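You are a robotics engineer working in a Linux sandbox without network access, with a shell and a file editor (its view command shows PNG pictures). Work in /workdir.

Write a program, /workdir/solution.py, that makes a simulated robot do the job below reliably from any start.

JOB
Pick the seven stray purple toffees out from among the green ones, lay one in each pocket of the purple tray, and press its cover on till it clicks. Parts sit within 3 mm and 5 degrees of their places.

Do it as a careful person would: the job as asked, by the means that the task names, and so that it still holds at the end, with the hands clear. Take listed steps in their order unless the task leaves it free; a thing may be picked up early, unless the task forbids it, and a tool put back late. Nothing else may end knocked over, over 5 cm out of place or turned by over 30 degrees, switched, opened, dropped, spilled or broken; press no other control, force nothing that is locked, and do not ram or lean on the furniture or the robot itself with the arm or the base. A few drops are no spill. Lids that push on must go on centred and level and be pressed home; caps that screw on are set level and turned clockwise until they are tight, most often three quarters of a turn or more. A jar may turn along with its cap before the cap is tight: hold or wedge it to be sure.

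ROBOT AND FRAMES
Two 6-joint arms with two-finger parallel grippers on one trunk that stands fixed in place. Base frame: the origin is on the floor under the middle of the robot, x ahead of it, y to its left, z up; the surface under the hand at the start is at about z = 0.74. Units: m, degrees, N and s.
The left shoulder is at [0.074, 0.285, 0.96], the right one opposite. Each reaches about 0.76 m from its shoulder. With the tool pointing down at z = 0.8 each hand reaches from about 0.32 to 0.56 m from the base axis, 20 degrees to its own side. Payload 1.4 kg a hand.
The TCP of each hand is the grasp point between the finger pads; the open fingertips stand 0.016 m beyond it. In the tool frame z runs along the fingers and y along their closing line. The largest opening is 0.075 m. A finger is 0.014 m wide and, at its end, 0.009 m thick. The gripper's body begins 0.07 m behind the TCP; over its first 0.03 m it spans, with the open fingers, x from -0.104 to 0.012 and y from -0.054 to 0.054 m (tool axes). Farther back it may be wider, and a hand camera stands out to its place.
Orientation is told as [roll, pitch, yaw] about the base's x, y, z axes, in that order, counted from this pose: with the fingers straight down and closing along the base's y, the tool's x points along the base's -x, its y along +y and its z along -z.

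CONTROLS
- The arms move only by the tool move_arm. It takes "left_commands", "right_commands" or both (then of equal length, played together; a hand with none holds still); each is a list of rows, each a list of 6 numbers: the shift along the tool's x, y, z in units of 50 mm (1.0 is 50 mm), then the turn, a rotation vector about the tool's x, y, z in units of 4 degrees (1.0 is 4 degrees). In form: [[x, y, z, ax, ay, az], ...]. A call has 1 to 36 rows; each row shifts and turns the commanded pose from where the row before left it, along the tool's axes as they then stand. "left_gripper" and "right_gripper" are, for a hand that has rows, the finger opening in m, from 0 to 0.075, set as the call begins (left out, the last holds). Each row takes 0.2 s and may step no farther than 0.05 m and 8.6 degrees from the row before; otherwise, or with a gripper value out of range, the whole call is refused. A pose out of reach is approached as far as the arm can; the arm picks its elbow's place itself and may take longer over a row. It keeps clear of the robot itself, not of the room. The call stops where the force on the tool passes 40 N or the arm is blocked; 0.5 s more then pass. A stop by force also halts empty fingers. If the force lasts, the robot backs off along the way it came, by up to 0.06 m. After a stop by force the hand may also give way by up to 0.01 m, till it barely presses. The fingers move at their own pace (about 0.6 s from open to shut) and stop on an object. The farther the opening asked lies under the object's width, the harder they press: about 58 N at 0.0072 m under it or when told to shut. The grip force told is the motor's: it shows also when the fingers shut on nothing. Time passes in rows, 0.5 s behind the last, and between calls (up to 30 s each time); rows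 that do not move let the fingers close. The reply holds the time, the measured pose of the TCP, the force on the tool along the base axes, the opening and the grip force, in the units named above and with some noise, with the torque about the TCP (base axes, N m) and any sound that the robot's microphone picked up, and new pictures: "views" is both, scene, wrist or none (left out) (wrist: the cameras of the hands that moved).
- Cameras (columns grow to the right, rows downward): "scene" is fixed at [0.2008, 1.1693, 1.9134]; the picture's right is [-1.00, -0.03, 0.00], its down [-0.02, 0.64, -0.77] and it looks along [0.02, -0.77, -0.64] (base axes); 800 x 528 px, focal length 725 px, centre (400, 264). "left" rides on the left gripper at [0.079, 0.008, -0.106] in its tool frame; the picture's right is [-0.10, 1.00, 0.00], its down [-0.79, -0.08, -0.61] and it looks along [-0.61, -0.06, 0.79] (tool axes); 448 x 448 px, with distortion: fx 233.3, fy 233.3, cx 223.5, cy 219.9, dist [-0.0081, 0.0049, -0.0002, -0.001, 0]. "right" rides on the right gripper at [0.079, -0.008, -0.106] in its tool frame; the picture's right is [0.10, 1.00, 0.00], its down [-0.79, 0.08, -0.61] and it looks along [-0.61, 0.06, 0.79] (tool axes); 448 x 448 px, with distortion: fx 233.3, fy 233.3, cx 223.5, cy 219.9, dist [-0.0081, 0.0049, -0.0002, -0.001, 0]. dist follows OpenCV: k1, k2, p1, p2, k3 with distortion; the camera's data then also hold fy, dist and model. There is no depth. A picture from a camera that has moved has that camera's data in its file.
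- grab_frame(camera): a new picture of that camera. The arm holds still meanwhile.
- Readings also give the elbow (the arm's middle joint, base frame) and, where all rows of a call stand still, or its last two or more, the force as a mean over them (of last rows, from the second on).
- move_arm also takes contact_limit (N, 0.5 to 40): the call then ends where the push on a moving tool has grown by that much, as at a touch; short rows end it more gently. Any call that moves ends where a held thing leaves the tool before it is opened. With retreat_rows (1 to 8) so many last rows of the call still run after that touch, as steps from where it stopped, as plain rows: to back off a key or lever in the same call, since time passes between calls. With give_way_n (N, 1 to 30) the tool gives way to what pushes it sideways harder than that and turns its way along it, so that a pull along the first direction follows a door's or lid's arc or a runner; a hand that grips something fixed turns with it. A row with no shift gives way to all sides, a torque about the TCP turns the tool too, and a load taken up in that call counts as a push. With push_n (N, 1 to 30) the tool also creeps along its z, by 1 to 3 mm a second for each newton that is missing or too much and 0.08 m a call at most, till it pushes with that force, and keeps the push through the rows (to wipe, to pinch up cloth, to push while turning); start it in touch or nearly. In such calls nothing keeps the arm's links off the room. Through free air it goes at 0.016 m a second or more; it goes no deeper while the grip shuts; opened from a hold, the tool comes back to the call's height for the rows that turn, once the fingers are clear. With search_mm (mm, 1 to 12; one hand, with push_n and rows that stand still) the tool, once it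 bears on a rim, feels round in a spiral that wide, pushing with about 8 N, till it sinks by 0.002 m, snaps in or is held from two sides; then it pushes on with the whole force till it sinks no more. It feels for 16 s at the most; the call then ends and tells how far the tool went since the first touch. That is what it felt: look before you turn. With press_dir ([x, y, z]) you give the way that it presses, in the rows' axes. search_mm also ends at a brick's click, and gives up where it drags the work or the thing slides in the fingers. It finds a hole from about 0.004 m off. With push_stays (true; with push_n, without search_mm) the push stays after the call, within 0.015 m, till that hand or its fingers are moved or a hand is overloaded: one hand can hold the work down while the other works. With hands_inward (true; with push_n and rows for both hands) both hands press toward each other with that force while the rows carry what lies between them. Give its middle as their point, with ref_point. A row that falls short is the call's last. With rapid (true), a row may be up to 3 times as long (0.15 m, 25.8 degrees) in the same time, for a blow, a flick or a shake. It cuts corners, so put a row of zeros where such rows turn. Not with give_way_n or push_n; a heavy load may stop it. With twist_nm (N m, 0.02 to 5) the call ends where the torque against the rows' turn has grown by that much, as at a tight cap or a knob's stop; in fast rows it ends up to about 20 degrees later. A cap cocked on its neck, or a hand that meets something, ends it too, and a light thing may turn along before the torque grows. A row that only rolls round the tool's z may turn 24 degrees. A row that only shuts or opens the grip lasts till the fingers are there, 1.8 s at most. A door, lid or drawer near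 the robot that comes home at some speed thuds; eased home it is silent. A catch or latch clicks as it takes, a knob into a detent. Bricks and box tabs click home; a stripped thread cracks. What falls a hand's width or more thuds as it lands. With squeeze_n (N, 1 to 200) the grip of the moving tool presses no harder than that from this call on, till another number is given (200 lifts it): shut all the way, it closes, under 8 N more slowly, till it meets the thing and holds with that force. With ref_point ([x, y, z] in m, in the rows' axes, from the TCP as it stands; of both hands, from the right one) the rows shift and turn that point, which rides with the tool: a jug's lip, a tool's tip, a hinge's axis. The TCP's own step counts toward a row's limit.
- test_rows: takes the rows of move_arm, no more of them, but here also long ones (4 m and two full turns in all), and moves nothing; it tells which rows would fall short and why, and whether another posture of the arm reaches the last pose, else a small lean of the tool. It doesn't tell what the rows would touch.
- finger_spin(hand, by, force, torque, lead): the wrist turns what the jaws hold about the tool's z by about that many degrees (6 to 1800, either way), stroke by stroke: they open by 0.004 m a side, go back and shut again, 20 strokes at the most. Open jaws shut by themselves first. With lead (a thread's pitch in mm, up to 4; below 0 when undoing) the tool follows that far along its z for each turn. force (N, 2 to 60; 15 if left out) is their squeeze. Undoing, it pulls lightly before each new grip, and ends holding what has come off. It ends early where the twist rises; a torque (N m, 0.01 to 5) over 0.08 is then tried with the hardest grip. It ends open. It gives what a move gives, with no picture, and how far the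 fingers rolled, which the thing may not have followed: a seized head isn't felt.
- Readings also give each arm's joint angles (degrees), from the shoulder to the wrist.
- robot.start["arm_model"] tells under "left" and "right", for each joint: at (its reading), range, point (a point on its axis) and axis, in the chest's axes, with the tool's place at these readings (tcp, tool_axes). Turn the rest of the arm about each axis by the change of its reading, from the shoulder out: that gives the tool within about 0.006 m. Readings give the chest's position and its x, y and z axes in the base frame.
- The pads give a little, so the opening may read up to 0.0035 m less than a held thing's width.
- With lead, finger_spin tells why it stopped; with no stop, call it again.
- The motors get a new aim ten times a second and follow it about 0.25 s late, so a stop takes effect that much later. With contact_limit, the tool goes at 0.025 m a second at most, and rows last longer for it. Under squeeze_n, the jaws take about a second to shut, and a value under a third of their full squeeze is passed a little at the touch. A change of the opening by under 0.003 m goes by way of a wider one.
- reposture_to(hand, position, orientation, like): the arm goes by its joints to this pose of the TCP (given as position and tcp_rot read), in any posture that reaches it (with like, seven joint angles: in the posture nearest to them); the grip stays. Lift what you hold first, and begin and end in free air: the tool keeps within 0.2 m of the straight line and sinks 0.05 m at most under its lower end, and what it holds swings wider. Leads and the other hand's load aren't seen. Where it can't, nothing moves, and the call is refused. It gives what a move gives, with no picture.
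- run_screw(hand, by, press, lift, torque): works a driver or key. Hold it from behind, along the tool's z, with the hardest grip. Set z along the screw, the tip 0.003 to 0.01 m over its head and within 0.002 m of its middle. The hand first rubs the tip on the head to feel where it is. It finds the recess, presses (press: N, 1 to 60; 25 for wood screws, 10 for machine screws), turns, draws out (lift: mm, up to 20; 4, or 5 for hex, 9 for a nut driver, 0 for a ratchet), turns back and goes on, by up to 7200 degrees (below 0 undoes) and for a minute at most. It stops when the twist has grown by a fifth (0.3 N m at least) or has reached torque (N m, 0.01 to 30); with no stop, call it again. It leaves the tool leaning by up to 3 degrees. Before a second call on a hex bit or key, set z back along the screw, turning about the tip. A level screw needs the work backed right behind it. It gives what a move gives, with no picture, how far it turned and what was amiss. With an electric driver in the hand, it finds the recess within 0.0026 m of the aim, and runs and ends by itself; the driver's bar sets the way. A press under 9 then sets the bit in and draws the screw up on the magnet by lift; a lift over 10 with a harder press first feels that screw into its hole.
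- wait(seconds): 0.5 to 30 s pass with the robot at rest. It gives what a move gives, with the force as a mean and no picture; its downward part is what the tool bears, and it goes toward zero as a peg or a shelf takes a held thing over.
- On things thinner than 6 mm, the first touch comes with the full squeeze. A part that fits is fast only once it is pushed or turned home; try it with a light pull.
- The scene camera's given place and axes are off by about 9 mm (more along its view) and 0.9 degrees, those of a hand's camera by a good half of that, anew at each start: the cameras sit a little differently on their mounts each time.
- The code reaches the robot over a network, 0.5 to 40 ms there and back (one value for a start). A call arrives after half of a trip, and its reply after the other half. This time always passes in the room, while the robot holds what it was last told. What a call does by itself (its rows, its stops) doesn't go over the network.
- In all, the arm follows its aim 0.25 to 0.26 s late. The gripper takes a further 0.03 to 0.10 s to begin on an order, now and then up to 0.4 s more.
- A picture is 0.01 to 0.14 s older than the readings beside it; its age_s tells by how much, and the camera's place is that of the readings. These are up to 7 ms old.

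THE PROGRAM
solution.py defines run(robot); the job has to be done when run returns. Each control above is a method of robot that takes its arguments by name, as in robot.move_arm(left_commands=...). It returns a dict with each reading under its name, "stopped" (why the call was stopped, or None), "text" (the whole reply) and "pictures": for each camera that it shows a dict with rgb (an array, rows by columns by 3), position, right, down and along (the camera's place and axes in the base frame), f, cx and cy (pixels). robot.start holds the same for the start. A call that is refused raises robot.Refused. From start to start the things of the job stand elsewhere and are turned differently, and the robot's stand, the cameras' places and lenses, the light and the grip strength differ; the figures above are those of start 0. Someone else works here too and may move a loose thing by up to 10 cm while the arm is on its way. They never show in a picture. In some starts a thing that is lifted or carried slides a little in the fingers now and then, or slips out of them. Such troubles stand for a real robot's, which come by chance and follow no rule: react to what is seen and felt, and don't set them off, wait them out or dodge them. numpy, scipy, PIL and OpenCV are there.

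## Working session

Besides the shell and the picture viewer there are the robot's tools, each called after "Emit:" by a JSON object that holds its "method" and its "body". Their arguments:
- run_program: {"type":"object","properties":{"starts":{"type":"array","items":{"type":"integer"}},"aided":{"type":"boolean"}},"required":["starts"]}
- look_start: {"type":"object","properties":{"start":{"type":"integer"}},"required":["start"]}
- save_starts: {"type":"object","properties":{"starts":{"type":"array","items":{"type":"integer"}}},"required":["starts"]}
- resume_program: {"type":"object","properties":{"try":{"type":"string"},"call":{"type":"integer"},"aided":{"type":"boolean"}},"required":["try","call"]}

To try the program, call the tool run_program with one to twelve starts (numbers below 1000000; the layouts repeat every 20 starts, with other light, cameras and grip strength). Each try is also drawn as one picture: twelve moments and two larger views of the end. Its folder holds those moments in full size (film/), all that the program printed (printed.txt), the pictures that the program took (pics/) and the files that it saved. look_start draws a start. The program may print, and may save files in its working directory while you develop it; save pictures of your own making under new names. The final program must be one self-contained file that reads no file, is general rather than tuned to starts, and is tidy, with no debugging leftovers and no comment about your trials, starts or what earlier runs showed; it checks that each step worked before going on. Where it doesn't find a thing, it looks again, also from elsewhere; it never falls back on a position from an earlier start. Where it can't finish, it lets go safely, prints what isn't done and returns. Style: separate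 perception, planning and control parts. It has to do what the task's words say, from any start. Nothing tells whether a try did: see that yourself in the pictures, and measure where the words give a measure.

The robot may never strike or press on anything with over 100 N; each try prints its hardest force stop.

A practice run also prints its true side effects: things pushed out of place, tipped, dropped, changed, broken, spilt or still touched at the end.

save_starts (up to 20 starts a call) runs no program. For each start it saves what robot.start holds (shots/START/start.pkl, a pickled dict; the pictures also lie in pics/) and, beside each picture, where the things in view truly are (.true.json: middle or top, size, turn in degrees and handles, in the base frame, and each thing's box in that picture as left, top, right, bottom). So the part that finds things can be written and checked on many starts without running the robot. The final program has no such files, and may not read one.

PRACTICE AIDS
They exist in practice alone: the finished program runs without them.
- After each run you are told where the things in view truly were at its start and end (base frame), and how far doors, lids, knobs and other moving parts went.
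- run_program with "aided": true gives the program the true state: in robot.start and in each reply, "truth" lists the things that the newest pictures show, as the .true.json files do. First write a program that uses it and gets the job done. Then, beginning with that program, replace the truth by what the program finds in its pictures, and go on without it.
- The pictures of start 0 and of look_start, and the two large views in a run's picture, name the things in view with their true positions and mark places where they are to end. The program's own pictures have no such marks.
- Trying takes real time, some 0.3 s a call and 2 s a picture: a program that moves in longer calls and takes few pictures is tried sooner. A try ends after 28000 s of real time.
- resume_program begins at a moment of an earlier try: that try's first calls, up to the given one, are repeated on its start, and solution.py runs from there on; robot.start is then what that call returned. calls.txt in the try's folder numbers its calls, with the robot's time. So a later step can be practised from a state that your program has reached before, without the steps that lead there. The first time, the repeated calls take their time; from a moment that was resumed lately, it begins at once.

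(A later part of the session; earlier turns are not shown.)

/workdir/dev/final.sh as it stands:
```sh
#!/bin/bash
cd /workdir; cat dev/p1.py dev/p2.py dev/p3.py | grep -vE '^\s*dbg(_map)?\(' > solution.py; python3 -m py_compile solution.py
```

```bash
cd /workdir; for i in 1 2 3; do cp dev/p$i.py dev/p${i}_v15.py; done; bash dev/final.sh; python3 dev/lint.py; awk 'length>120' solution.py; grep -n "dbg" solution.py; cp solution.py dev/final_v4.py; wc -l solution.py
```

```text
unused global run
unused local whole_tray_shows view
unused local some_wall_shows view
unused local three_walls_show view
[]
2195 solution.py
```

Emit:
{"method": "run_program", "body": {"starts": [171,167,170,177,161,168,173,176,162,175,160,164]}}

```text
start 171: the program ran to its end; ended at 584 s after 476 calls; force stops 0; side effects: none; picture: runs/052_start171/film.png
truly, at the start (base frame, m): tasting tray middle [0.276, -0.496, 0.747], turned -90.0 degrees; purple toffee middle [0.356, -0.102, 0.752], turned 162.0 degrees; purple toffee middle [0.325, -0.246, 0.752], turned 158.0 degrees; purple toffee middle [0.455, -0.079, 0.752], turned -21.0 degrees; purple toffee middle [0.423, -0.174, 0.752], turned 124.0 degrees; purple toffee middle [0.403, -0.31, 0.752], turned -93.0 degrees; purple toffee middle [0.514, -0.135, 0.752], turned -1.0 degrees; purple toffee middle [0.51, -0.249, 0.752], turned 173.0 degrees; tray cover middle [0.498, -0.56, 0.765], turned 108.0 degrees; stand post middle [0.343, 0.055, 0.795], turned -90.0 degrees; stand post middle [0.343, 0.125, 0.795], turned -90.0 degrees; green toffee middle [0.38, -0.05, 0.752], turned -99.0 degrees; lollipop sign middle [0.435, 0.09, 0.807], turned -90.0 degrees; green toffee middle [0.322, -0.309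, 0.752], turned 89.0 degrees; green toffee middle [0.348, -0.152, 0.752], turned 67.0 degrees; parts holder middle [0.388, 0.09, 0.75], turned -90.0 degrees
truly, at the end (base frame, m): tasting tray middle [0.276, -0.495, 0.747], turned -90.0 degrees; purple toffee middle [0.239, -0.561, 0.754], turned 91.0 degrees; purple toffee middle [0.24, -0.519, 0.754], turned 91.0 degrees; purple toffee middle [0.312, -0.537, 0.754], turned -90.0 degrees; purple toffee middle [0.241, -0.431, 0.754], turned 90.0 degrees; purple toffee middle [0.313, -0.496, 0.754], turned -90.0 degrees; purple toffee middle [0.311, -0.449, 0.754], turned 90.0 degrees; purple toffee middle [0.241, -0.474, 0.754], turned 88.0 degrees; tray cover middle [0.276, -0.495, 0.771], turned 90.0 degrees; green toffee middle [0.322, -0.309, 0.752], turned 89.0 degrees; stand shelf middle [0.243, 0.315, 0.749], turned -90.0 degrees; stand base middle [0.368, 0.315, 0.753], turned -90.0 degrees; green toffee middle [0.485, -0.343, 0.752], turned -104.0 degrees; green toffee middle [0.416, -0.259, 0.752], turned -97.0 degrees; green toffee middle [0.497, -0.304, 0.752], turned 88.0 degrees; stand post middle [0.343, 0.125, 0.795], turned -90.0 degrees
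Done.

start 167: the program ran to its end; ended at 425 s after 342 calls; force stops 0; side effects: none; picture: runs/052_start167/film.png
truly, at the start (base frame, m): tasting tray middle [0.335, -0.53, 0.747], turned -64.0 degrees; purple toffee middle [0.24, -0.134, 0.752], turned 172.0 degrees; purple toffee middle [0.235, -0.281, 0.752], turned 168.0 degrees; purple toffee middle [0.334, -0.094, 0.752], turned -11.0 degrees; purple toffee middle [0.319, -0.193, 0.752], turned 134.0 degrees; purple toffee middle [0.322, -0.331, 0.752], turned -83.0 degrees; purple toffee middle [0.401, -0.139, 0.752], turned 9.0 degrees; purple toffee middle [0.417, -0.252, 0.752], turned -177.0 degrees; tray cover middle [0.602, -0.401, 0.765], turned -100.0 degrees; stand post middle [0.343, 0.055, 0.795], turned -90.0 degrees; green toffee middle [0.255, -0.079, 0.752], turned -89.0 degrees; stand post middle [0.343, 0.125, 0.795], turned -90.0 degrees; green toffee middle [0.242, -0.344, 0.752], turned 99.0 degrees; green toffee middle [0.408, -0.349, 0.752], turned -94.0 degrees; lollipop sign middle [0.435, 0.09, 0.807], turned -90.0 degrees; green toffee middle [0.315, -0.141, 0.752], turned -96.0 degrees
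truly, at the end (base frame, m): tasting tray middle [0.335, -0.529, 0.747], turned -64.0 degrees; purple toffee middle [0.292, -0.524, 0.754], turned 116.0 degrees; purple toffee middle [0.276, -0.486, 0.754], turned 116.0 degrees; purple toffee middle [0.347, -0.472, 0.754], turned -63.0 degrees; purple toffee middle [0.332, -0.603, 0.754], turned 116.0 degrees; purple toffee middle [0.311, -0.564, 0.754], turned -64.0 degrees; purple toffee middle [0.388, -0.554, 0.754], turned 116.0 degrees; purple toffee middle [0.367, -0.511, 0.754], turned 116.0 degrees; tray cover middle [0.335, -0.529, 0.771], turned -64.0 degrees; stand shelf middle [0.243, 0.315, 0.749], turned -90.0 degrees; green toffee middle [0.408, -0.349, 0.752], turned -94.0 degrees; stand base middle [0.368, 0.315, 0.753], turned -90.0 degrees; green toffee middle [0.242, -0.344, 0.752], turned 99.0 degrees; green toffee middle [0.413, -0.309, 0.752], turned 98.0 degrees; green toffee middle [0.325, -0.278, 0.752], turned -87.0 degrees; stand post middle [0.343, 0.125, 0.795], turned -90.0 degrees
Done.

start 170: the program ran to its end; ended at 572 s after 448 calls; force stops 0; side effects: none; picture: runs/052_start170/film.png
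truly, at the start (base frame, m): tasting tray middle [0.23, -0.278, 0.747], turned -94.0 degrees; purple toffee middle [0.248, 0.109, 0.752], turned 178.0 degrees; purple toffee middle [0.259, -0.037, 0.752], turned 174.0 degrees; purple toffee middle [0.338, 0.159, 0.752], turned -5.0 degrees; purple toffee middle [0.333, 0.059, 0.752], turned 140.0 degrees; purple toffee middle [0.351, -0.078, 0.752], turned -77.0 degrees; purple toffee middle [0.409, 0.121, 0.752], turned 15.0 degrees; purple toffee middle [0.437, 0.01, 0.752], turned -171.0 degrees; tray cover middle [0.527, -0.282, 0.765], turned 6.0 degrees; green toffee middle [0.274, 0.011, 0.752], turned -100.0 degrees; green toffee middle [0.255, 0.059, 0.752], turned 83.0 degrees; low sweet bin middle [0.344, 0.039, 0.765], turned -84.0 degrees; green toffee middle [0.357, 0.012, 0.752], turned 99.0 degrees; green toffee middle [0.324, 0.11, 0.752], turned -90.0 degrees; green toffee middle [0.349, -0.025, 0.752], turned -81.0 degrees; green toffee middle [0.273, -0.099, 0.752], turned 105.0 degrees
truly, at the end (base frame, m): tasting tray middle [0.259, -0.28, 0.747], turned -95.0 degrees; purple toffee middle [0.294, -0.283, 0.754], turned 84.0 degrees; purple toffee middle [0.292, -0.328, 0.754], turned 84.0 degrees; purple toffee middle [0.218, -0.343, 0.754], turned 86.0 degrees; purple toffee middle [0.3, -0.24, 0.754], turned 85.0 degrees; purple toffee middle [0.221, -0.299, 0.754], turned -95.0 degrees; purple toffee middle [0.224, -0.254, 0.754], turned 85.0 degrees; purple toffee middle [0.228, -0.211, 0.754], turned -98.0 degrees; tray cover middle [0.259, -0.28, 0.771], turned -95.0 degrees; green toffee middle [0.275, -0.099, 0.752], turned 105.0 degrees; parts holder middle [0.338, 0.34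, 0.75], turned -90.0 degrees; green toffee middle [0.44, -0.087, 0.752], turned -88.0 degrees; green toffee middle [0.35, -0.025, 0.752], turned -81.0 degrees; green toffee middle [0.441, -0.046, 0.752], turned 104.0 degrees; green toffee middle [0.275, 0.013, 0.752], turned -100.0 degrees; green toffee middle [0.358, 0.012, 0.752], turned 99.0 degrees
Done.

start 177: the program ran to its end; ended at 750 s after 598 calls; force stops 0; side effects: none; picture: runs/052_start177/film.png
truly, at the start (base frame, m): tasting tray middle [0.236, -0.256, 0.747], turned -91.0 degrees; purple toffee middle [0.205, 0.114, 0.752], turned 175.0 degrees; purple toffee middle [0.208, -0.033, 0.752], turned 171.0 degrees; purple toffee middle [0.296, 0.159, 0.752], turned -8.0 degrees; purple toffee middle [0.287, 0.059, 0.752], turned 137.0 degrees; purple toffee middle [0.298, -0.079, 0.752], turned -80.0 degrees; purple toffee middle [0.366, 0.117, 0.752], turned 12.0 degrees; purple toffee middle [0.388, 0.006, 0.752], turned -174.0 degrees; tray cover middle [0.459, -0.303, 0.765], turned -114.0 degrees; green toffee middle [0.308, 0.011, 0.752], turned 96.0 degrees; green toffee middle [0.298, -0.025, 0.752], turned -84.0 degrees; green toffee middle [0.225, 0.014, 0.752], turned -103.0 degrees; low sweet bin middle [0.297, 0.039, 0.765], turned -87.0 degrees; green toffee middle [0.208, 0.063, 0.752], turned 80.0 degrees; green toffee middle [0.28, 0.111, 0.752], turned -93.0 degrees; green toffee middle [0.364, 0.064, 0.752], turned -74.0 degrees
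truly, at the end (base frame, m): tasting tray middle [0.258, -0.257, 0.747], turned -91.0 degrees; purple toffee middle [0.296, -0.256, 0.754], turned 89.0 degrees; purple toffee middle [0.222, -0.19, 0.754], turned 89.0 degrees; purple toffee middle [0.22, -0.28, 0.754], turned -91.0 degrees; purple toffee middle [0.294, -0.302, 0.754], turned 89.0 degrees; purple toffee middle [0.222, -0.237, 0.754], turned -91.0 degrees; purple toffee middle [0.222, -0.324, 0.754], turned -91.0 degrees; purple toffee middle [0.296, -0.215, 0.754], turned 88.0 degrees; tray cover middle [0.258, -0.257, 0.771], turned -91.0 degrees; green toffee middle [0.244, -0.096, 0.752], turned 102.0 degrees; parts holder middle [0.338, 0.34, 0.75], turned -90.0 degrees; green toffee middle [0.41, -0.092, 0.752], turned -91.0 degrees; green toffee middle [0.323, -0.025, 0.752], turned -84.0 degrees; green toffee middle [0.413, -0.051, 0.752], turned 101.0 degrees; green toffee middle [0.333, 0.011, 0.752], turned 97.0 degrees; green toffee middle [0.25, 0.014, 0.752], turned -103.0 degrees
Done.

start 161: the program ran to its end; ended at 866 s after 657 calls; force stops 0; side effects: none; picture: runs/052_start161/film.png
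truly, at the start (base frame, m): tasting tray middle [0.253, -0.243, 0.747], turned -88.0 degrees; purple toffee middle [0.249, 0.159, 0.752], turned 159.0 degrees; purple toffee middle [0.212, 0.017, 0.752], turned 155.0 degrees; purple toffee middle [0.35, 0.177, 0.752], turned -24.0 degrees; purple toffee middle [0.314, 0.084, 0.752], turned 121.0 degrees; purple toffee middle [0.287, -0.052, 0.752], turned -96.0 degrees; purple toffee middle [0.405, 0.118, 0.752], turned -4.0 degrees; purple toffee middle [0.396, 0.005, 0.752], turned 170.0 degrees; tray cover middle [0.461, -0.261, 0.765], turned -79.0 degrees; green toffee middle [0.302, -0.001, 0.752], turned -100.0 degrees; green toffee middle [0.321, 0.032, 0.752], turned 80.0 degrees; green toffee middle [0.242, 0.057, 0.752], turned -119.0 degrees; low sweet bin middle [0.318, 0.061, 0.765], turned -103.0 degrees; green toffee middle [0.206, -0.047, 0.752], turned 86.0 degrees; green toffee middle [0.239, 0.109, 0.752], turned 64.0 degrees; green toffee middle [0.381, -0.05, 0.752], turned 85.0 degrees
truly, at the end (base frame, m): tasting tray middle [0.27, -0.244, 0.747], turned -88.0 degrees; purple toffee middle [0.304, -0.199, 0.754], turned 92.0 degrees; purple toffee middle [0.235, -0.267, 0.754], turned 92.0 degrees; purple toffee middle [0.233, -0.18, 0.754], turned -88.0 degrees; purple toffee middle [0.307, -0.242, 0.754], turned 92.0 degrees; purple toffee middle [0.237, -0.312, 0.754], turned 92.0 degrees; purple toffee middle [0.234, -0.224, 0.754], turned 92.0 degrees; purple toffee middle [0.309, -0.286, 0.754], turned 91.0 degrees; tray cover middle [0.27, -0.244, 0.771], turned -88.0 degrees; green toffee middle [0.368, -0.088, 0.752], turned -107.0 degrees; stand post middle [0.293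, 0.305, 0.795], turned -90.0 degrees; green toffee middle [0.381, -0.05, 0.752], turned 85.0 degrees; parts holder middle [0.338, 0.34, 0.75], turned -90.0 degrees; green toffee middle [0.207, -0.047, 0.752], turned 86.0 degrees; green toffee middle [0.302, -0.001, 0.752], turned -100.0 degrees; green toffee middle [0.322, 0.032, 0.752], turned 80.0 degrees
Trying again: the load slipped out
Done.

start 168: the program ran to its end; ended at 679 s after 542 calls; force stops 0; side effects: none; picture: runs/052_start168/film.png
truly, at the start (base frame, m): tasting tray middle [0.25, -0.301, 0.747], turned -80.0 degrees; purple toffee middle [0.303, 0.106, 0.752], turned 172.0 degrees; purple toffee middle [0.297, -0.041, 0.752], turned 168.0 degrees; purple toffee middle [0.397, 0.145, 0.752], turned -11.0 degrees; purple toffee middle [0.382, 0.046, 0.752], turned 134.0 degrees; purple toffee middle [0.385, -0.092, 0.752], turned -83.0 degrees; purple toffee middle [0.464, 0.099, 0.752], turned 9.0 degrees; purple toffee middle [0.479, -0.014, 0.752], turned -177.0 degrees; tray cover middle [0.514, -0.288, 0.765], turned 28.0 degrees; green toffee middle [0.304, 0.055, 0.752], turned 77.0 degrees; green toffee middle [0.317, 0.005, 0.752], turned -106.0 degrees; low sweet bin middle [0.39, 0.025, 0.765], turned -90.0 degrees; green toffee middle [0.4, -0.003, 0.752], turned 93.0 degrees; green toffee middle [0.378, 0.098, 0.752], turned -96.0 degrees; green toffee middle [0.388, -0.039, 0.752], turned -87.0 degrees; green toffee middle [0.304, -0.104, 0.752], turned 99.0 degrees
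truly, at the end (base frame, m): tasting tray middle [0.282, -0.295, 0.747], turned -80.0 degrees; purple toffee middle [0.31, -0.246, 0.754], turned 101.0 degrees; purple toffee middle [0.241, -0.28, 0.754], turned 102.0 degrees; purple toffee middle [0.249, -0.325, 0.754], turned 99.0 degrees; purple toffee middle [0.317, -0.291, 0.754], turned 100.0 degrees; purple toffee middle [0.258, -0.369, 0.754], turned -80.0 degrees; purple toffee middle [0.236, -0.237, 0.754], turned 99.0 degrees; purple toffee middle [0.327, -0.332, 0.754], turned 100.0 degrees; tray cover middle [0.282, -0.295, 0.771], turned -80.0 degrees; stand post middle [0.293, 0.375, 0.795], turned -90.0 degrees; lollipop sign middle [0.385, 0.34, 0.807], turned -90.0 degrees; stand post middle [0.293, 0.305, 0.795], turned -90.0 degrees; green toffee middle [0.305, -0.104, 0.752], turned 99.0 degrees; parts holder middle [0.338, 0.34, 0.75], turned -90.0 degrees; green toffee middle [0.471, -0.11, 0.752], turned -94.0 degrees; green toffee middle [0.388, -0.039, 0.752], turned -87.0 degrees
Done.

start 173: the program ran to its end; ended at 687 s after 543 calls; force stops 0; side effects: none; picture: runs/052_start173/film.png
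truly, at the start (base frame, m): tasting tray middle [0.246, -0.289, 0.747], turned -77.0 degrees; purple toffee middle [0.188, 0.124, 0.752], turned 177.0 degrees; purple toffee middle [0.195, -0.023, 0.752], turned 173.0 degrees; purple toffee middle [0.278, 0.172, 0.752], turned -6.0 degrees; purple toffee middle [0.272, 0.072, 0.752], turned 139.0 degrees; purple toffee middle [0.287, -0.065, 0.752], turned -78.0 degrees; purple toffee middle [0.349, 0.133, 0.752], turned 14.0 degrees; purple toffee middle [0.374, 0.021, 0.752], turned -172.0 degrees; tray cover middle [0.506, -0.282, 0.765], turned -42.0 degrees; green toffee middle [0.286, -0.012, 0.752], turned -82.0 degrees; green toffee middle [0.295, 0.025, 0.752], turned 98.0 degrees; low sweet bin middle [0.282, 0.052, 0.765], turned -85.0 degrees; green toffee middle [0.211, 0.025, 0.752], turned -101.0 degrees; green toffee middle [0.376, -0.036, 0.752], turned 103.0 degrees; green toffee middle [0.349, 0.079, 0.752], turned -72.0 degrees; green toffee middle [0.208, -0.085, 0.752], turned 104.0 degrees
truly, at the end (base frame, m): tasting tray middle [0.277, -0.282, 0.747], turned -78.0 degrees; purple toffee middle [0.257, -0.352, 0.754], turned 101.0 degrees; purple toffee middle [0.247, -0.311, 0.754], turned 101.0 degrees; purple toffee middle [0.321, -0.319, 0.754], turned -78.0 degrees; purple toffee middle [0.304, -0.231, 0.754], turned 102.0 degrees; purple toffee middle [0.237, -0.268, 0.754], turned -78.0 degrees; purple toffee middle [0.228, -0.224, 0.754], turned 102.0 degrees; purple toffee middle [0.311, -0.273, 0.754], turned 102.0 degrees; tray cover middle [0.277, -0.282, 0.771], turned -78.0 degrees; green toffee middle [0.242, -0.08, 0.752], turned 103.0 degrees; parts holder middle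 [0.338, 0.34, 0.75], turned -90.0 degrees; green toffee middle [0.408, -0.073, 0.752], turned -90.0 degrees; green toffee middle [0.411, -0.033, 0.752], turned 102.0 degrees; green toffee middle [0.321, -0.008, 0.752], turned -83.0 degrees; green toffee middle [0.236, 0.185, 0.752], turned -85.0 degrees; green toffee middle [0.392, 0.189, 0.752], turned 95.0 degrees
Done.

start 176: the program ran to its end; ended at 910 s after 693 calls; force stops 0; side effects: none; picture: runs/052_start176/film.png
truly, at the start (base frame, m): tasting tray middle [0.24, -0.27, 0.747], turned -88.0 degrees; purple toffee middle [0.217, 0.1, 0.752], turned 175.0 degrees; purple toffee middle [0.22, -0.047, 0.752], turned 171.0 degrees; purple toffee middle [0.309, 0.145, 0.752], turned -8.0 degrees; purple toffee middle [0.299, 0.045, 0.752], turned 137.0 degrees; purple toffee middle [0.31, -0.092, 0.752], turned -80.0 degrees; purple toffee middle [0.378, 0.103, 0.752], turned 12.0 degrees; purple toffee middle [0.4, -0.009, 0.752], turned -174.0 degrees; tray cover middle [0.443, -0.309, 0.765], turned -98.0 degrees; green toffee middle [0.237, 0.0, 0.752], turned -103.0 degrees; green toffee middle [0.311, -0.039, 0.752], turned -84.0 degrees; green toffee middle [0.321, -0.003, 0.752], turned 96.0 degrees; low sweet bin middle [0.309, 0.025, 0.765], turned -87.0 degrees; green toffee middle [0.221, 0.049, 0.752], turned 80.0 degrees; green toffee middle [0.231, -0.11, 0.752], turned 102.0 degrees; green toffee middle [0.292, 0.097, 0.752], turned -93.0 degrees
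truly, at the end (base frame, m): tasting tray middle [0.258, -0.269, 0.747], turned -88.0 degrees; purple toffee middle [0.294, -0.312, 0.754], turned 92.0 degrees; purple toffee middle [0.292, -0.224, 0.754], turned 92.0 degrees; purple toffee middle [0.22, -0.248, 0.754], turned 94.0 degrees; purple toffee middle [0.294, -0.268, 0.754], turned 92.0 degrees; purple toffee middle [0.223, -0.337, 0.754], turned -86.0 degrees; purple toffee middle [0.219, -0.203, 0.754], turned 91.0 degrees; purple toffee middle [0.223, -0.292, 0.754], turned -85.0 degrees; tray cover middle [0.258, -0.269, 0.771], turned -88.0 degrees; lollipop sign middle [0.385, 0.34, 0.807], turned -90.0 degrees; green toffee middle [0.246, -0.11, 0.752], turned 102.0 degrees; green toffee middle [0.412, -0.106, 0.752], turned -91.0 degrees; parts holder middle [0.338, 0.34, 0.75], turned -90.0 degrees; green toffee middle [0.325, -0.039, 0.752], turned -84.0 degrees; green toffee middle [0.415, -0.066, 0.752], turned 101.0 degrees; green toffee middle [0.336, -0.003, 0.752], turned 96.0 degrees
Done.

start 162: the program ran to its end; ended at 882 s after 658 calls; force stops 0; side effects: none; picture: runs/052_start162/film.png
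truly, at the start (base frame, m): tasting tray middle [0.268, -0.294, 0.747], turned -89.0 degrees; purple toffee middle [0.244, 0.125, 0.752], turned 176.0 degrees; purple toffee middle [0.25, -0.022, 0.752], turned 172.0 degrees; purple toffee middle [0.335, 0.171, 0.752], turned -7.0 degrees; purple toffee middle [0.327, 0.072, 0.752], turned 138.0 degrees; purple toffee middle [0.341, -0.066, 0.752], turned -79.0 degrees; purple toffee middle [0.405, 0.131, 0.752], turned 13.0 degrees; purple toffee middle [0.429, 0.02, 0.752], turned -173.0 degrees; tray cover middle [0.507, -0.297, 0.765], turned 129.0 degrees; stand post middle [0.293, 0.375, 0.795], turned -90.0 degrees; lollipop sign middle [0.385, 0.34, 0.807], turned -90.0 degrees; stand post middle [0.293, 0.305, 0.795], turned -90.0 degrees; parts holder middle [0.338, 0.34, 0.75], turned -90.0 degrees; stand base middle [0.318, 0.565, 0.753], turned -90.0 degrees; green toffee middle [0.428, -0.077, 0.752], turned -90.0 degrees; green toffee middle [0.263, -0.085, 0.752], turned 103.0 degrees
truly, at the end (base frame, m): tasting tray middle [0.268, -0.294, 0.747], turned -89.0 degrees; purple toffee middle [0.232, -0.272, 0.754], turned -89.0 degrees; purple toffee middle [0.303, -0.294, 0.754], turned 89.0 degrees; purple toffee middle [0.231, -0.229, 0.754], turned 89.0 degrees; purple toffee middle [0.305, -0.337, 0.754], turned 90.0 degrees; purple toffee middle [0.234, -0.361, 0.754], turned -88.0 degrees; purple toffee middle [0.232, -0.317, 0.754], turned 91.0 degrees; purple toffee middle [0.304, -0.248, 0.754], turned 90.0 degrees; tray cover middle [0.268, -0.294, 0.771], turned 91.0 degrees; lollipop sign middle [0.385, 0.34, 0.807], turned -90.0 degrees; stand post middle [0.293, 0.305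, 0.795], turned -90.0 degrees; parts holder middle [0.338, 0.34, 0.75], turned -90.0 degrees; green toffee middle [0.263, -0.088, 0.752], turned 103.0 degrees; green toffee middle [0.428, -0.079, 0.752], turned -90.0 degrees; green toffee middle [0.34, -0.014, 0.752], turned -83.0 degrees; green toffee middle [0.43, -0.039, 0.752], turned 102.0 degrees
Done.

start 175: the program ran to its end; ended at 565 s after 459 calls; force stops 0; side effects: none; picture: runs/052_start175/film.png
truly, at the start (base frame, m): tasting tray middle [0.287, -0.291, 0.747], turned -88.0 degrees; purple toffee middle [0.254, 0.125, 0.752], turned 176.0 degrees; purple toffee middle [0.258, -0.022, 0.752], turned 172.0 degrees; purple toffee middle [0.345, 0.171, 0.752], turned -7.0 degrees; purple toffee middle [0.336, 0.072, 0.752], turned 138.0 degrees; purple toffee middle [0.349, -0.066, 0.752], turned -79.0 degrees; purple toffee middle [0.415, 0.131, 0.752], turned 13.0 degrees; purple toffee middle [0.438, 0.019, 0.752], turned -173.0 degrees; tray cover middle [0.551, -0.258, 0.765], turned -154.0 degrees; green toffee middle [0.275, 0.026, 0.752], turned -102.0 degrees; green toffee middle [0.258, 0.075, 0.752], turned 81.0 degrees; green toffee middle [0.349, -0.013, 0.752], turned -83.0 degrees; green toffee middle [0.358, 0.024, 0.752], turned 97.0 degrees; low sweet bin middle [0.347, 0.051, 0.765], turned -86.0 degrees; green toffee middle [0.27, -0.084, 0.752], turned 103.0 degrees; green toffee middle [0.329, 0.123, 0.752], turned -92.0 degrees
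truly, at the end (base frame, m): tasting tray middle [0.287, -0.291, 0.747], turned -88.0 degrees; purple toffee middle [0.254, -0.36, 0.754], turned 93.0 degrees; purple toffee middle [0.249, -0.27, 0.754], turned 90.0 degrees; purple toffee middle [0.325, -0.333, 0.754], turned -86.0 degrees; purple toffee middle [0.322, -0.246, 0.754], turned 89.0 degrees; purple toffee middle [0.248, -0.226, 0.754], turned -89.0 degrees; purple toffee middle [0.323, -0.289, 0.754], turned -87.0 degrees; purple toffee middle [0.251, -0.313, 0.754], turned -90.0 degrees; tray cover middle [0.287, -0.291, 0.771], turned 92.0 degrees; stand post middle [0.293, 0.305, 0.795], turned -90.0 degrees; lollipop sign middle [0.385, 0.34, 0.807], turned -90.0 degrees; parts holder middle [0.338, 0.34, 0.75], turned -90.0 degrees; green toffee middle [0.27, -0.084, 0.752], turned 103.0 degrees; green toffee middle [0.436, -0.078, 0.752], turned -90.0 degrees; green toffee middle [0.349, -0.013, 0.752], turned -83.0 degrees; green toffee middle [0.439, -0.038, 0.752], turned 102.0 degrees
Trying again: the load slipped out
Done.

start 160: the program ran to its end; ended at 697 s after 570 calls; force stops 0; side effects: none; picture: runs/052_start160/film.png
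truly, at the start (base frame, m): tasting tray middle [0.266, -0.291, 0.747], turned -78.0 degrees; purple toffee middle [0.201, 0.111, 0.752], turned -176.0 degrees; purple toffee middle [0.226, -0.034, 0.752], turned 180.0 degrees; purple toffee middle [0.285, 0.169, 0.752], turned 1.0 degrees; purple toffee middle [0.29, 0.069, 0.752], turned 146.0 degrees; purple toffee middle [0.323, -0.065, 0.752], turned -71.0 degrees; purple toffee middle [0.36, 0.139, 0.752], turned 21.0 degrees; purple toffee middle [0.398, 0.032, 0.752], turned -165.0 degrees; tray cover middle [0.484, -0.272, 0.765], turned -82.0 degrees; green toffee middle [0.236, 0.015, 0.752], turned -94.0 degrees; green toffee middle [0.315, -0.012, 0.752], turned -75.0 degrees; green toffee middle [0.319, 0.025, 0.752], turned 105.0 degrees; low sweet bin middle [0.303, 0.051, 0.765], turned -78.0 degrees; green toffee middle [0.212, 0.061, 0.752], turned 89.0 degrees; green toffee middle [0.247, -0.094, 0.752], turned 111.0 degrees; green toffee middle [0.276, 0.119, 0.752], turned -84.0 degrees
truly, at the end (base frame, m): tasting tray middle [0.283, -0.287, 0.747], turned -79.0 degrees; purple toffee middle [0.319, -0.278, 0.754], turned 101.0 degrees; purple toffee middle [0.262, -0.358, 0.754], turned 101.0 degrees; purple toffee middle [0.252, -0.316, 0.754], turned 100.0 degrees; purple toffee middle [0.308, -0.238, 0.754], turned 101.0 degrees; purple toffee middle [0.234, -0.229, 0.754], turned -79.0 degrees; purple toffee middle [0.329, -0.324, 0.754], turned -77.0 degrees; purple toffee middle [0.244, -0.273, 0.754], turned -76.0 degrees; tray cover middle [0.283, -0.287, 0.771], turned -79.0 degrees; stand post middle [0.293, 0.375, 0.795], turned -90.0 degrees; lollipop sign middle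 [0.385, 0.34, 0.807], turned -90.0 degrees; green toffee middle [0.281, -0.087, 0.752], turned 111.0 degrees; parts holder middle [0.338, 0.34, 0.75], turned -90.0 degrees; green toffee middle [0.445, -0.058, 0.752], turned -82.0 degrees; green toffee middle [0.349, -0.006, 0.752], turned -75.0 degrees; green toffee middle [0.441, -0.018, 0.752], turned 110.0 degrees
Done.

start 164: the program ran to its end; ended at 1344 s after 1016 calls; force stops 0; side effects: none; picture: runs/052_start164/film.png
truly, at the start (base frame, m): tasting tray middle [0.242, -0.272, 0.747], turned -97.0 degrees; purple toffee middle [0.236, 0.135, 0.752], turned 172.0 degrees; purple toffee middle [0.23, -0.012, 0.752], turned 168.0 degrees; purple toffee middle [0.331, 0.174, 0.752], turned -11.0 degrees; purple toffee middle [0.315, 0.075, 0.752], turned 134.0 degrees; purple toffee middle [0.318, -0.063, 0.752], turned -83.0 degrees; purple toffee middle [0.397, 0.129, 0.752], turned 9.0 degrees; purple toffee middle [0.413, 0.016, 0.752], turned -177.0 degrees; tray cover middle [0.501, -0.298, 0.765], turned -143.0 degrees; green toffee middle [0.251, 0.034, 0.752], turned -106.0 degrees; green toffee middle [0.322, -0.01, 0.752], turned -87.0 degrees; green toffee middle [0.334, 0.026, 0.752], turned 93.0 degrees; green toffee middle [0.237, 0.084, 0.752], turned 77.0 degrees; low sweet bin middle [0.324, 0.054, 0.765], turned -90.0 degrees; green toffee middle [0.238, -0.075, 0.752], turned 99.0 degrees; green toffee middle [0.311, 0.127, 0.752], turned -96.0 degrees
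truly, at the end (base frame, m): tasting tray middle [0.27, -0.275, 0.747], turned -96.0 degrees; purple toffee middle [0.312, -0.236, 0.754], turned 82.0 degrees; purple toffee middle [0.241, -0.204, 0.754], turned 85.0 degrees; purple toffee middle [0.226, -0.336, 0.754], turned 83.0 degrees; purple toffee middle [0.3, -0.325, 0.754], turned 84.0 degrees; purple toffee middle [0.305, -0.281, 0.754], turned -96.0 degrees; purple toffee middle [0.233, -0.292, 0.754], turned 85.0 degrees; purple toffee middle [0.236, -0.248, 0.754], turned -96.0 degrees; tray cover middle [0.27, -0.275, 0.771], turned -96.0 degrees; stand post middle [0.293, 0.375, 0.795], turned -90.0 degrees; lollipop sign middle [0.385, 0.34, 0.807], turned -90.0 degrees; stand post middle [0.293, 0.305, 0.795], turned -90.0 degrees; green toffee middle [0.238, -0.075, 0.752], turned 99.0 degrees; green toffee middle [0.404, -0.082, 0.752], turned -93.0 degrees; parts holder middle [0.338, 0.34, 0.75], turned -90.0 degrees; green toffee middle [0.408, -0.043, 0.752], turned 94.0 degrees
Trying again: the load slipped out
Trying again: no empty pocket is within reach
Trying again: no empty pocket is within reach
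Trying again: no empty pocket is within reach
Done.
```

```bash
cd /workdir; cat dev/ends.py; python3 dev/ends.py <<'E'
171: 276 -495 -90; 239 -561 91; 240 -519 91; 312 -537 -90; 241 -431 90; 313 -496 -90; 311 -449 90; 241 -474 88
167: 335 -529 -64; 292 -524 116; 276 -486 116; 347 -472 -63; 332 -603 116; 311 -564 -64; 388 -554 116; 367 -511 116
170: 259 -280 -95; 294 -283 84; 292 -328 84; 218 -343 86; 300 -240 85; 221 -299 -95; 224 -254 85; 228 -211 -98
177: 258 -257 -91; 296 -256 89; 222 -190 89; 220 -280 -91; 294 -302 89; 222 -237 -91; 222 -324 -91; 296 -215 88
161: 270 -244 -88; 304 -199 92; 235 -267 92; 233 -180 -88; 307 -242 92; 237 -312 92; 234 -224 92; 309 -286 91
168: 282 -295 -80; 310 -246 101; 241 -280 102; 249 -325 99; 317 -291 100; 258 -369 -80; 236 -237 99; 327 -332 100
173: 277 -282 -78; 257 -352 101; 247 -311 101; 321 -319 -78; 304 -231 102; 237 -268 -78; 228 -224 102; 311 -273 102
176: 258 -269 -88; 294 -312 92; 292 -224 92; 220 -248 94; 294 -268 92; 223 -337 -86; 219 -203 91; 223 -292 -85
162: 268 -294 -89; 232 -272 -89; 303 -294 89; 231 -229 89; 305 -337 90; 234 -361 -88; 232 -317 91; 304 -248 90
175: 287 -291 -88; 254 -360 93; 249 -270 90; 325 -333 -86; 322 -246 89; 248 -226 -89; 323 -289 -87; 251 -313 -90
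160: 283 -287 -79; 319 -278 101; 262 -358 101; 252 -316 100; 308 -238 101; 234 -229 -79; 329 -324 -77; 244 -273 -76
164: 270 -275 -96; 312 -236 82; 241 -204 85; 226 -336 83; 300 -325 84; 305 -281 -96; 233 -292 85; 236 -248 -96
E
```

```text
import sys,numpy as np
P=np.array([(44.2*(i-1.5),-36.1) for i in range(4)]+[(44.2*(i-1),36.1) for i in range(3)])
for line in sys.stdin:
    if not line.strip(): continue
    s,rest=line.split(':'); v=np.array(rest.replace(';',' ').split(),float).reshape(-1,3); t,f=v[0],v[1:8]
    best=None
    for dy in (0,):
        a=np.radians(t[2]+dy); R=np.array([[np.cos(a),np.sin(a)],[-np.sin(a),np.cos(a)]]); q=(f[:,:2]-t[:2])@R.T
        d=q[:,None]-P[None]; k=np.linalg.norm(d,axis=2).argmin(1); o=d[np.arange(7),k]
    turn=(f[:,2]-t[2]+90)%180-90
    print(s,'ok' if len(set(k))==7 else 'DOUBLE','max',np.linalg.norm(o,axis=1).max().round(1),'turn',np.abs(turn).max(),' '.join(f"{k[i]}:({o[i,0]:.1f},{o[i,1]:.1f})" for i in np.argsort(k)))
171 ok max 2.5 turn 2.0 0:(2.3,1.1) 1:(1.1,1.1) 2:(1.9,0.1) 3:(-0.3,-0.9) 4:(-1.8,-1.1) 5:(1.0,0.9) 6:(-2.2,-0.1)
167 ok max 2.6 turn 1.0 0:(1.8,1.9) 1:(-1.2,-0.4) 2:(-1.2,-0.8) 3:(-1.1,1.0) 4:(-1.8,-0.3) 5:(-2.2,0.6) 6:(1.5,0.6)
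170 ok max 1.5 turn 3.0 0:(0.3,-0.8) 1:(-0.8,-1.0) 2:(0.1,-0.1) 3:(0.0,0.7) 4:(0.8,1.3) 5:(-0.1,-1.0) 6:(0.7,1.0)
177 ok max 2.7 turn 1.0 0:(-0.1,-1.1) 1:(2.7,-0.2) 2:(1.6,-1.5) 3:(1.3,1.3) 4:(1.5,1.2) 5:(-1.7,1.9) 6:(0.2,0.7)
161 ok max 1.7 turn 1.0 0:(1.0,1.4) 1:(0.9,0.8) 2:(-0.3,0.3) 3:(0.5,0.7) 4:(0.4,-0.6) 5:(-0.7,0.9) 6:(-0.9,1.4)
168 ok max 2.4 turn 2.0 0:(1.2,0.9) 1:(0.2,-1.7) 2:(1.7,-1.6) 3:(2.4,-0.4) 4:(0.8,-0.0) 5:(2.1,-0.9) 6:(0.1,1.8)
173 ok max 2.8 turn 1.0 0:(-0.6,0.2) 1:(0.1,-0.1) 2:(0.0,0.7) 3:(-2.0,2.0) 4:(-0.1,0.9) 5:(-1.7,-1.0) 6:(1.1,-0.8)
176 ok max 1.6 turn 3.0 0:(-1.0,-0.6) 1:(-0.2,-1.1) 2:(-0.3,0.3) 3:(0.4,-1.3) 4:(0.4,-0.6) 5:(0.3,-0.1) 6:(0.0,-1.6)
162 ok max 1.4 turn 2.0 0:(0.7,0.2) 1:(-0.5,0.5) 2:(0.3,-0.3) 3:(0.1,0.9) 4:(-1.2,0.7) 5:(0.6,-1.1) 6:(-0.6,0.1)
175 ok max 1.7 turn 3.0 0:(-0.0,-0.6) 1:(-0.2,-1.1) 2:(-1.4,-0.6) 3:(1.5,0.7) 4:(0.4,0.4) 5:(-0.7,-0.1) 6:(-0.9,0.4)
160 ok max 2.4 turn 3.0 0:(0.0,-0.9) 1:(0.9,0.5) 2:(0.5,0.1) 3:(-0.6,1.9) 4:(0.9,-2.2) 5:(-2.0,1.0) 6:(0.9,2.0)
164 ok max 2.6 turn 2.0 0:(-1.3,-0.2) 1:(-1.2,-0.5) 2:(-1.3,1.1) 3:(-1.0,-1.3) 4:(1.0,1.6) 5:(2.3,-0.7) 6:(2.4,-1.0)
```

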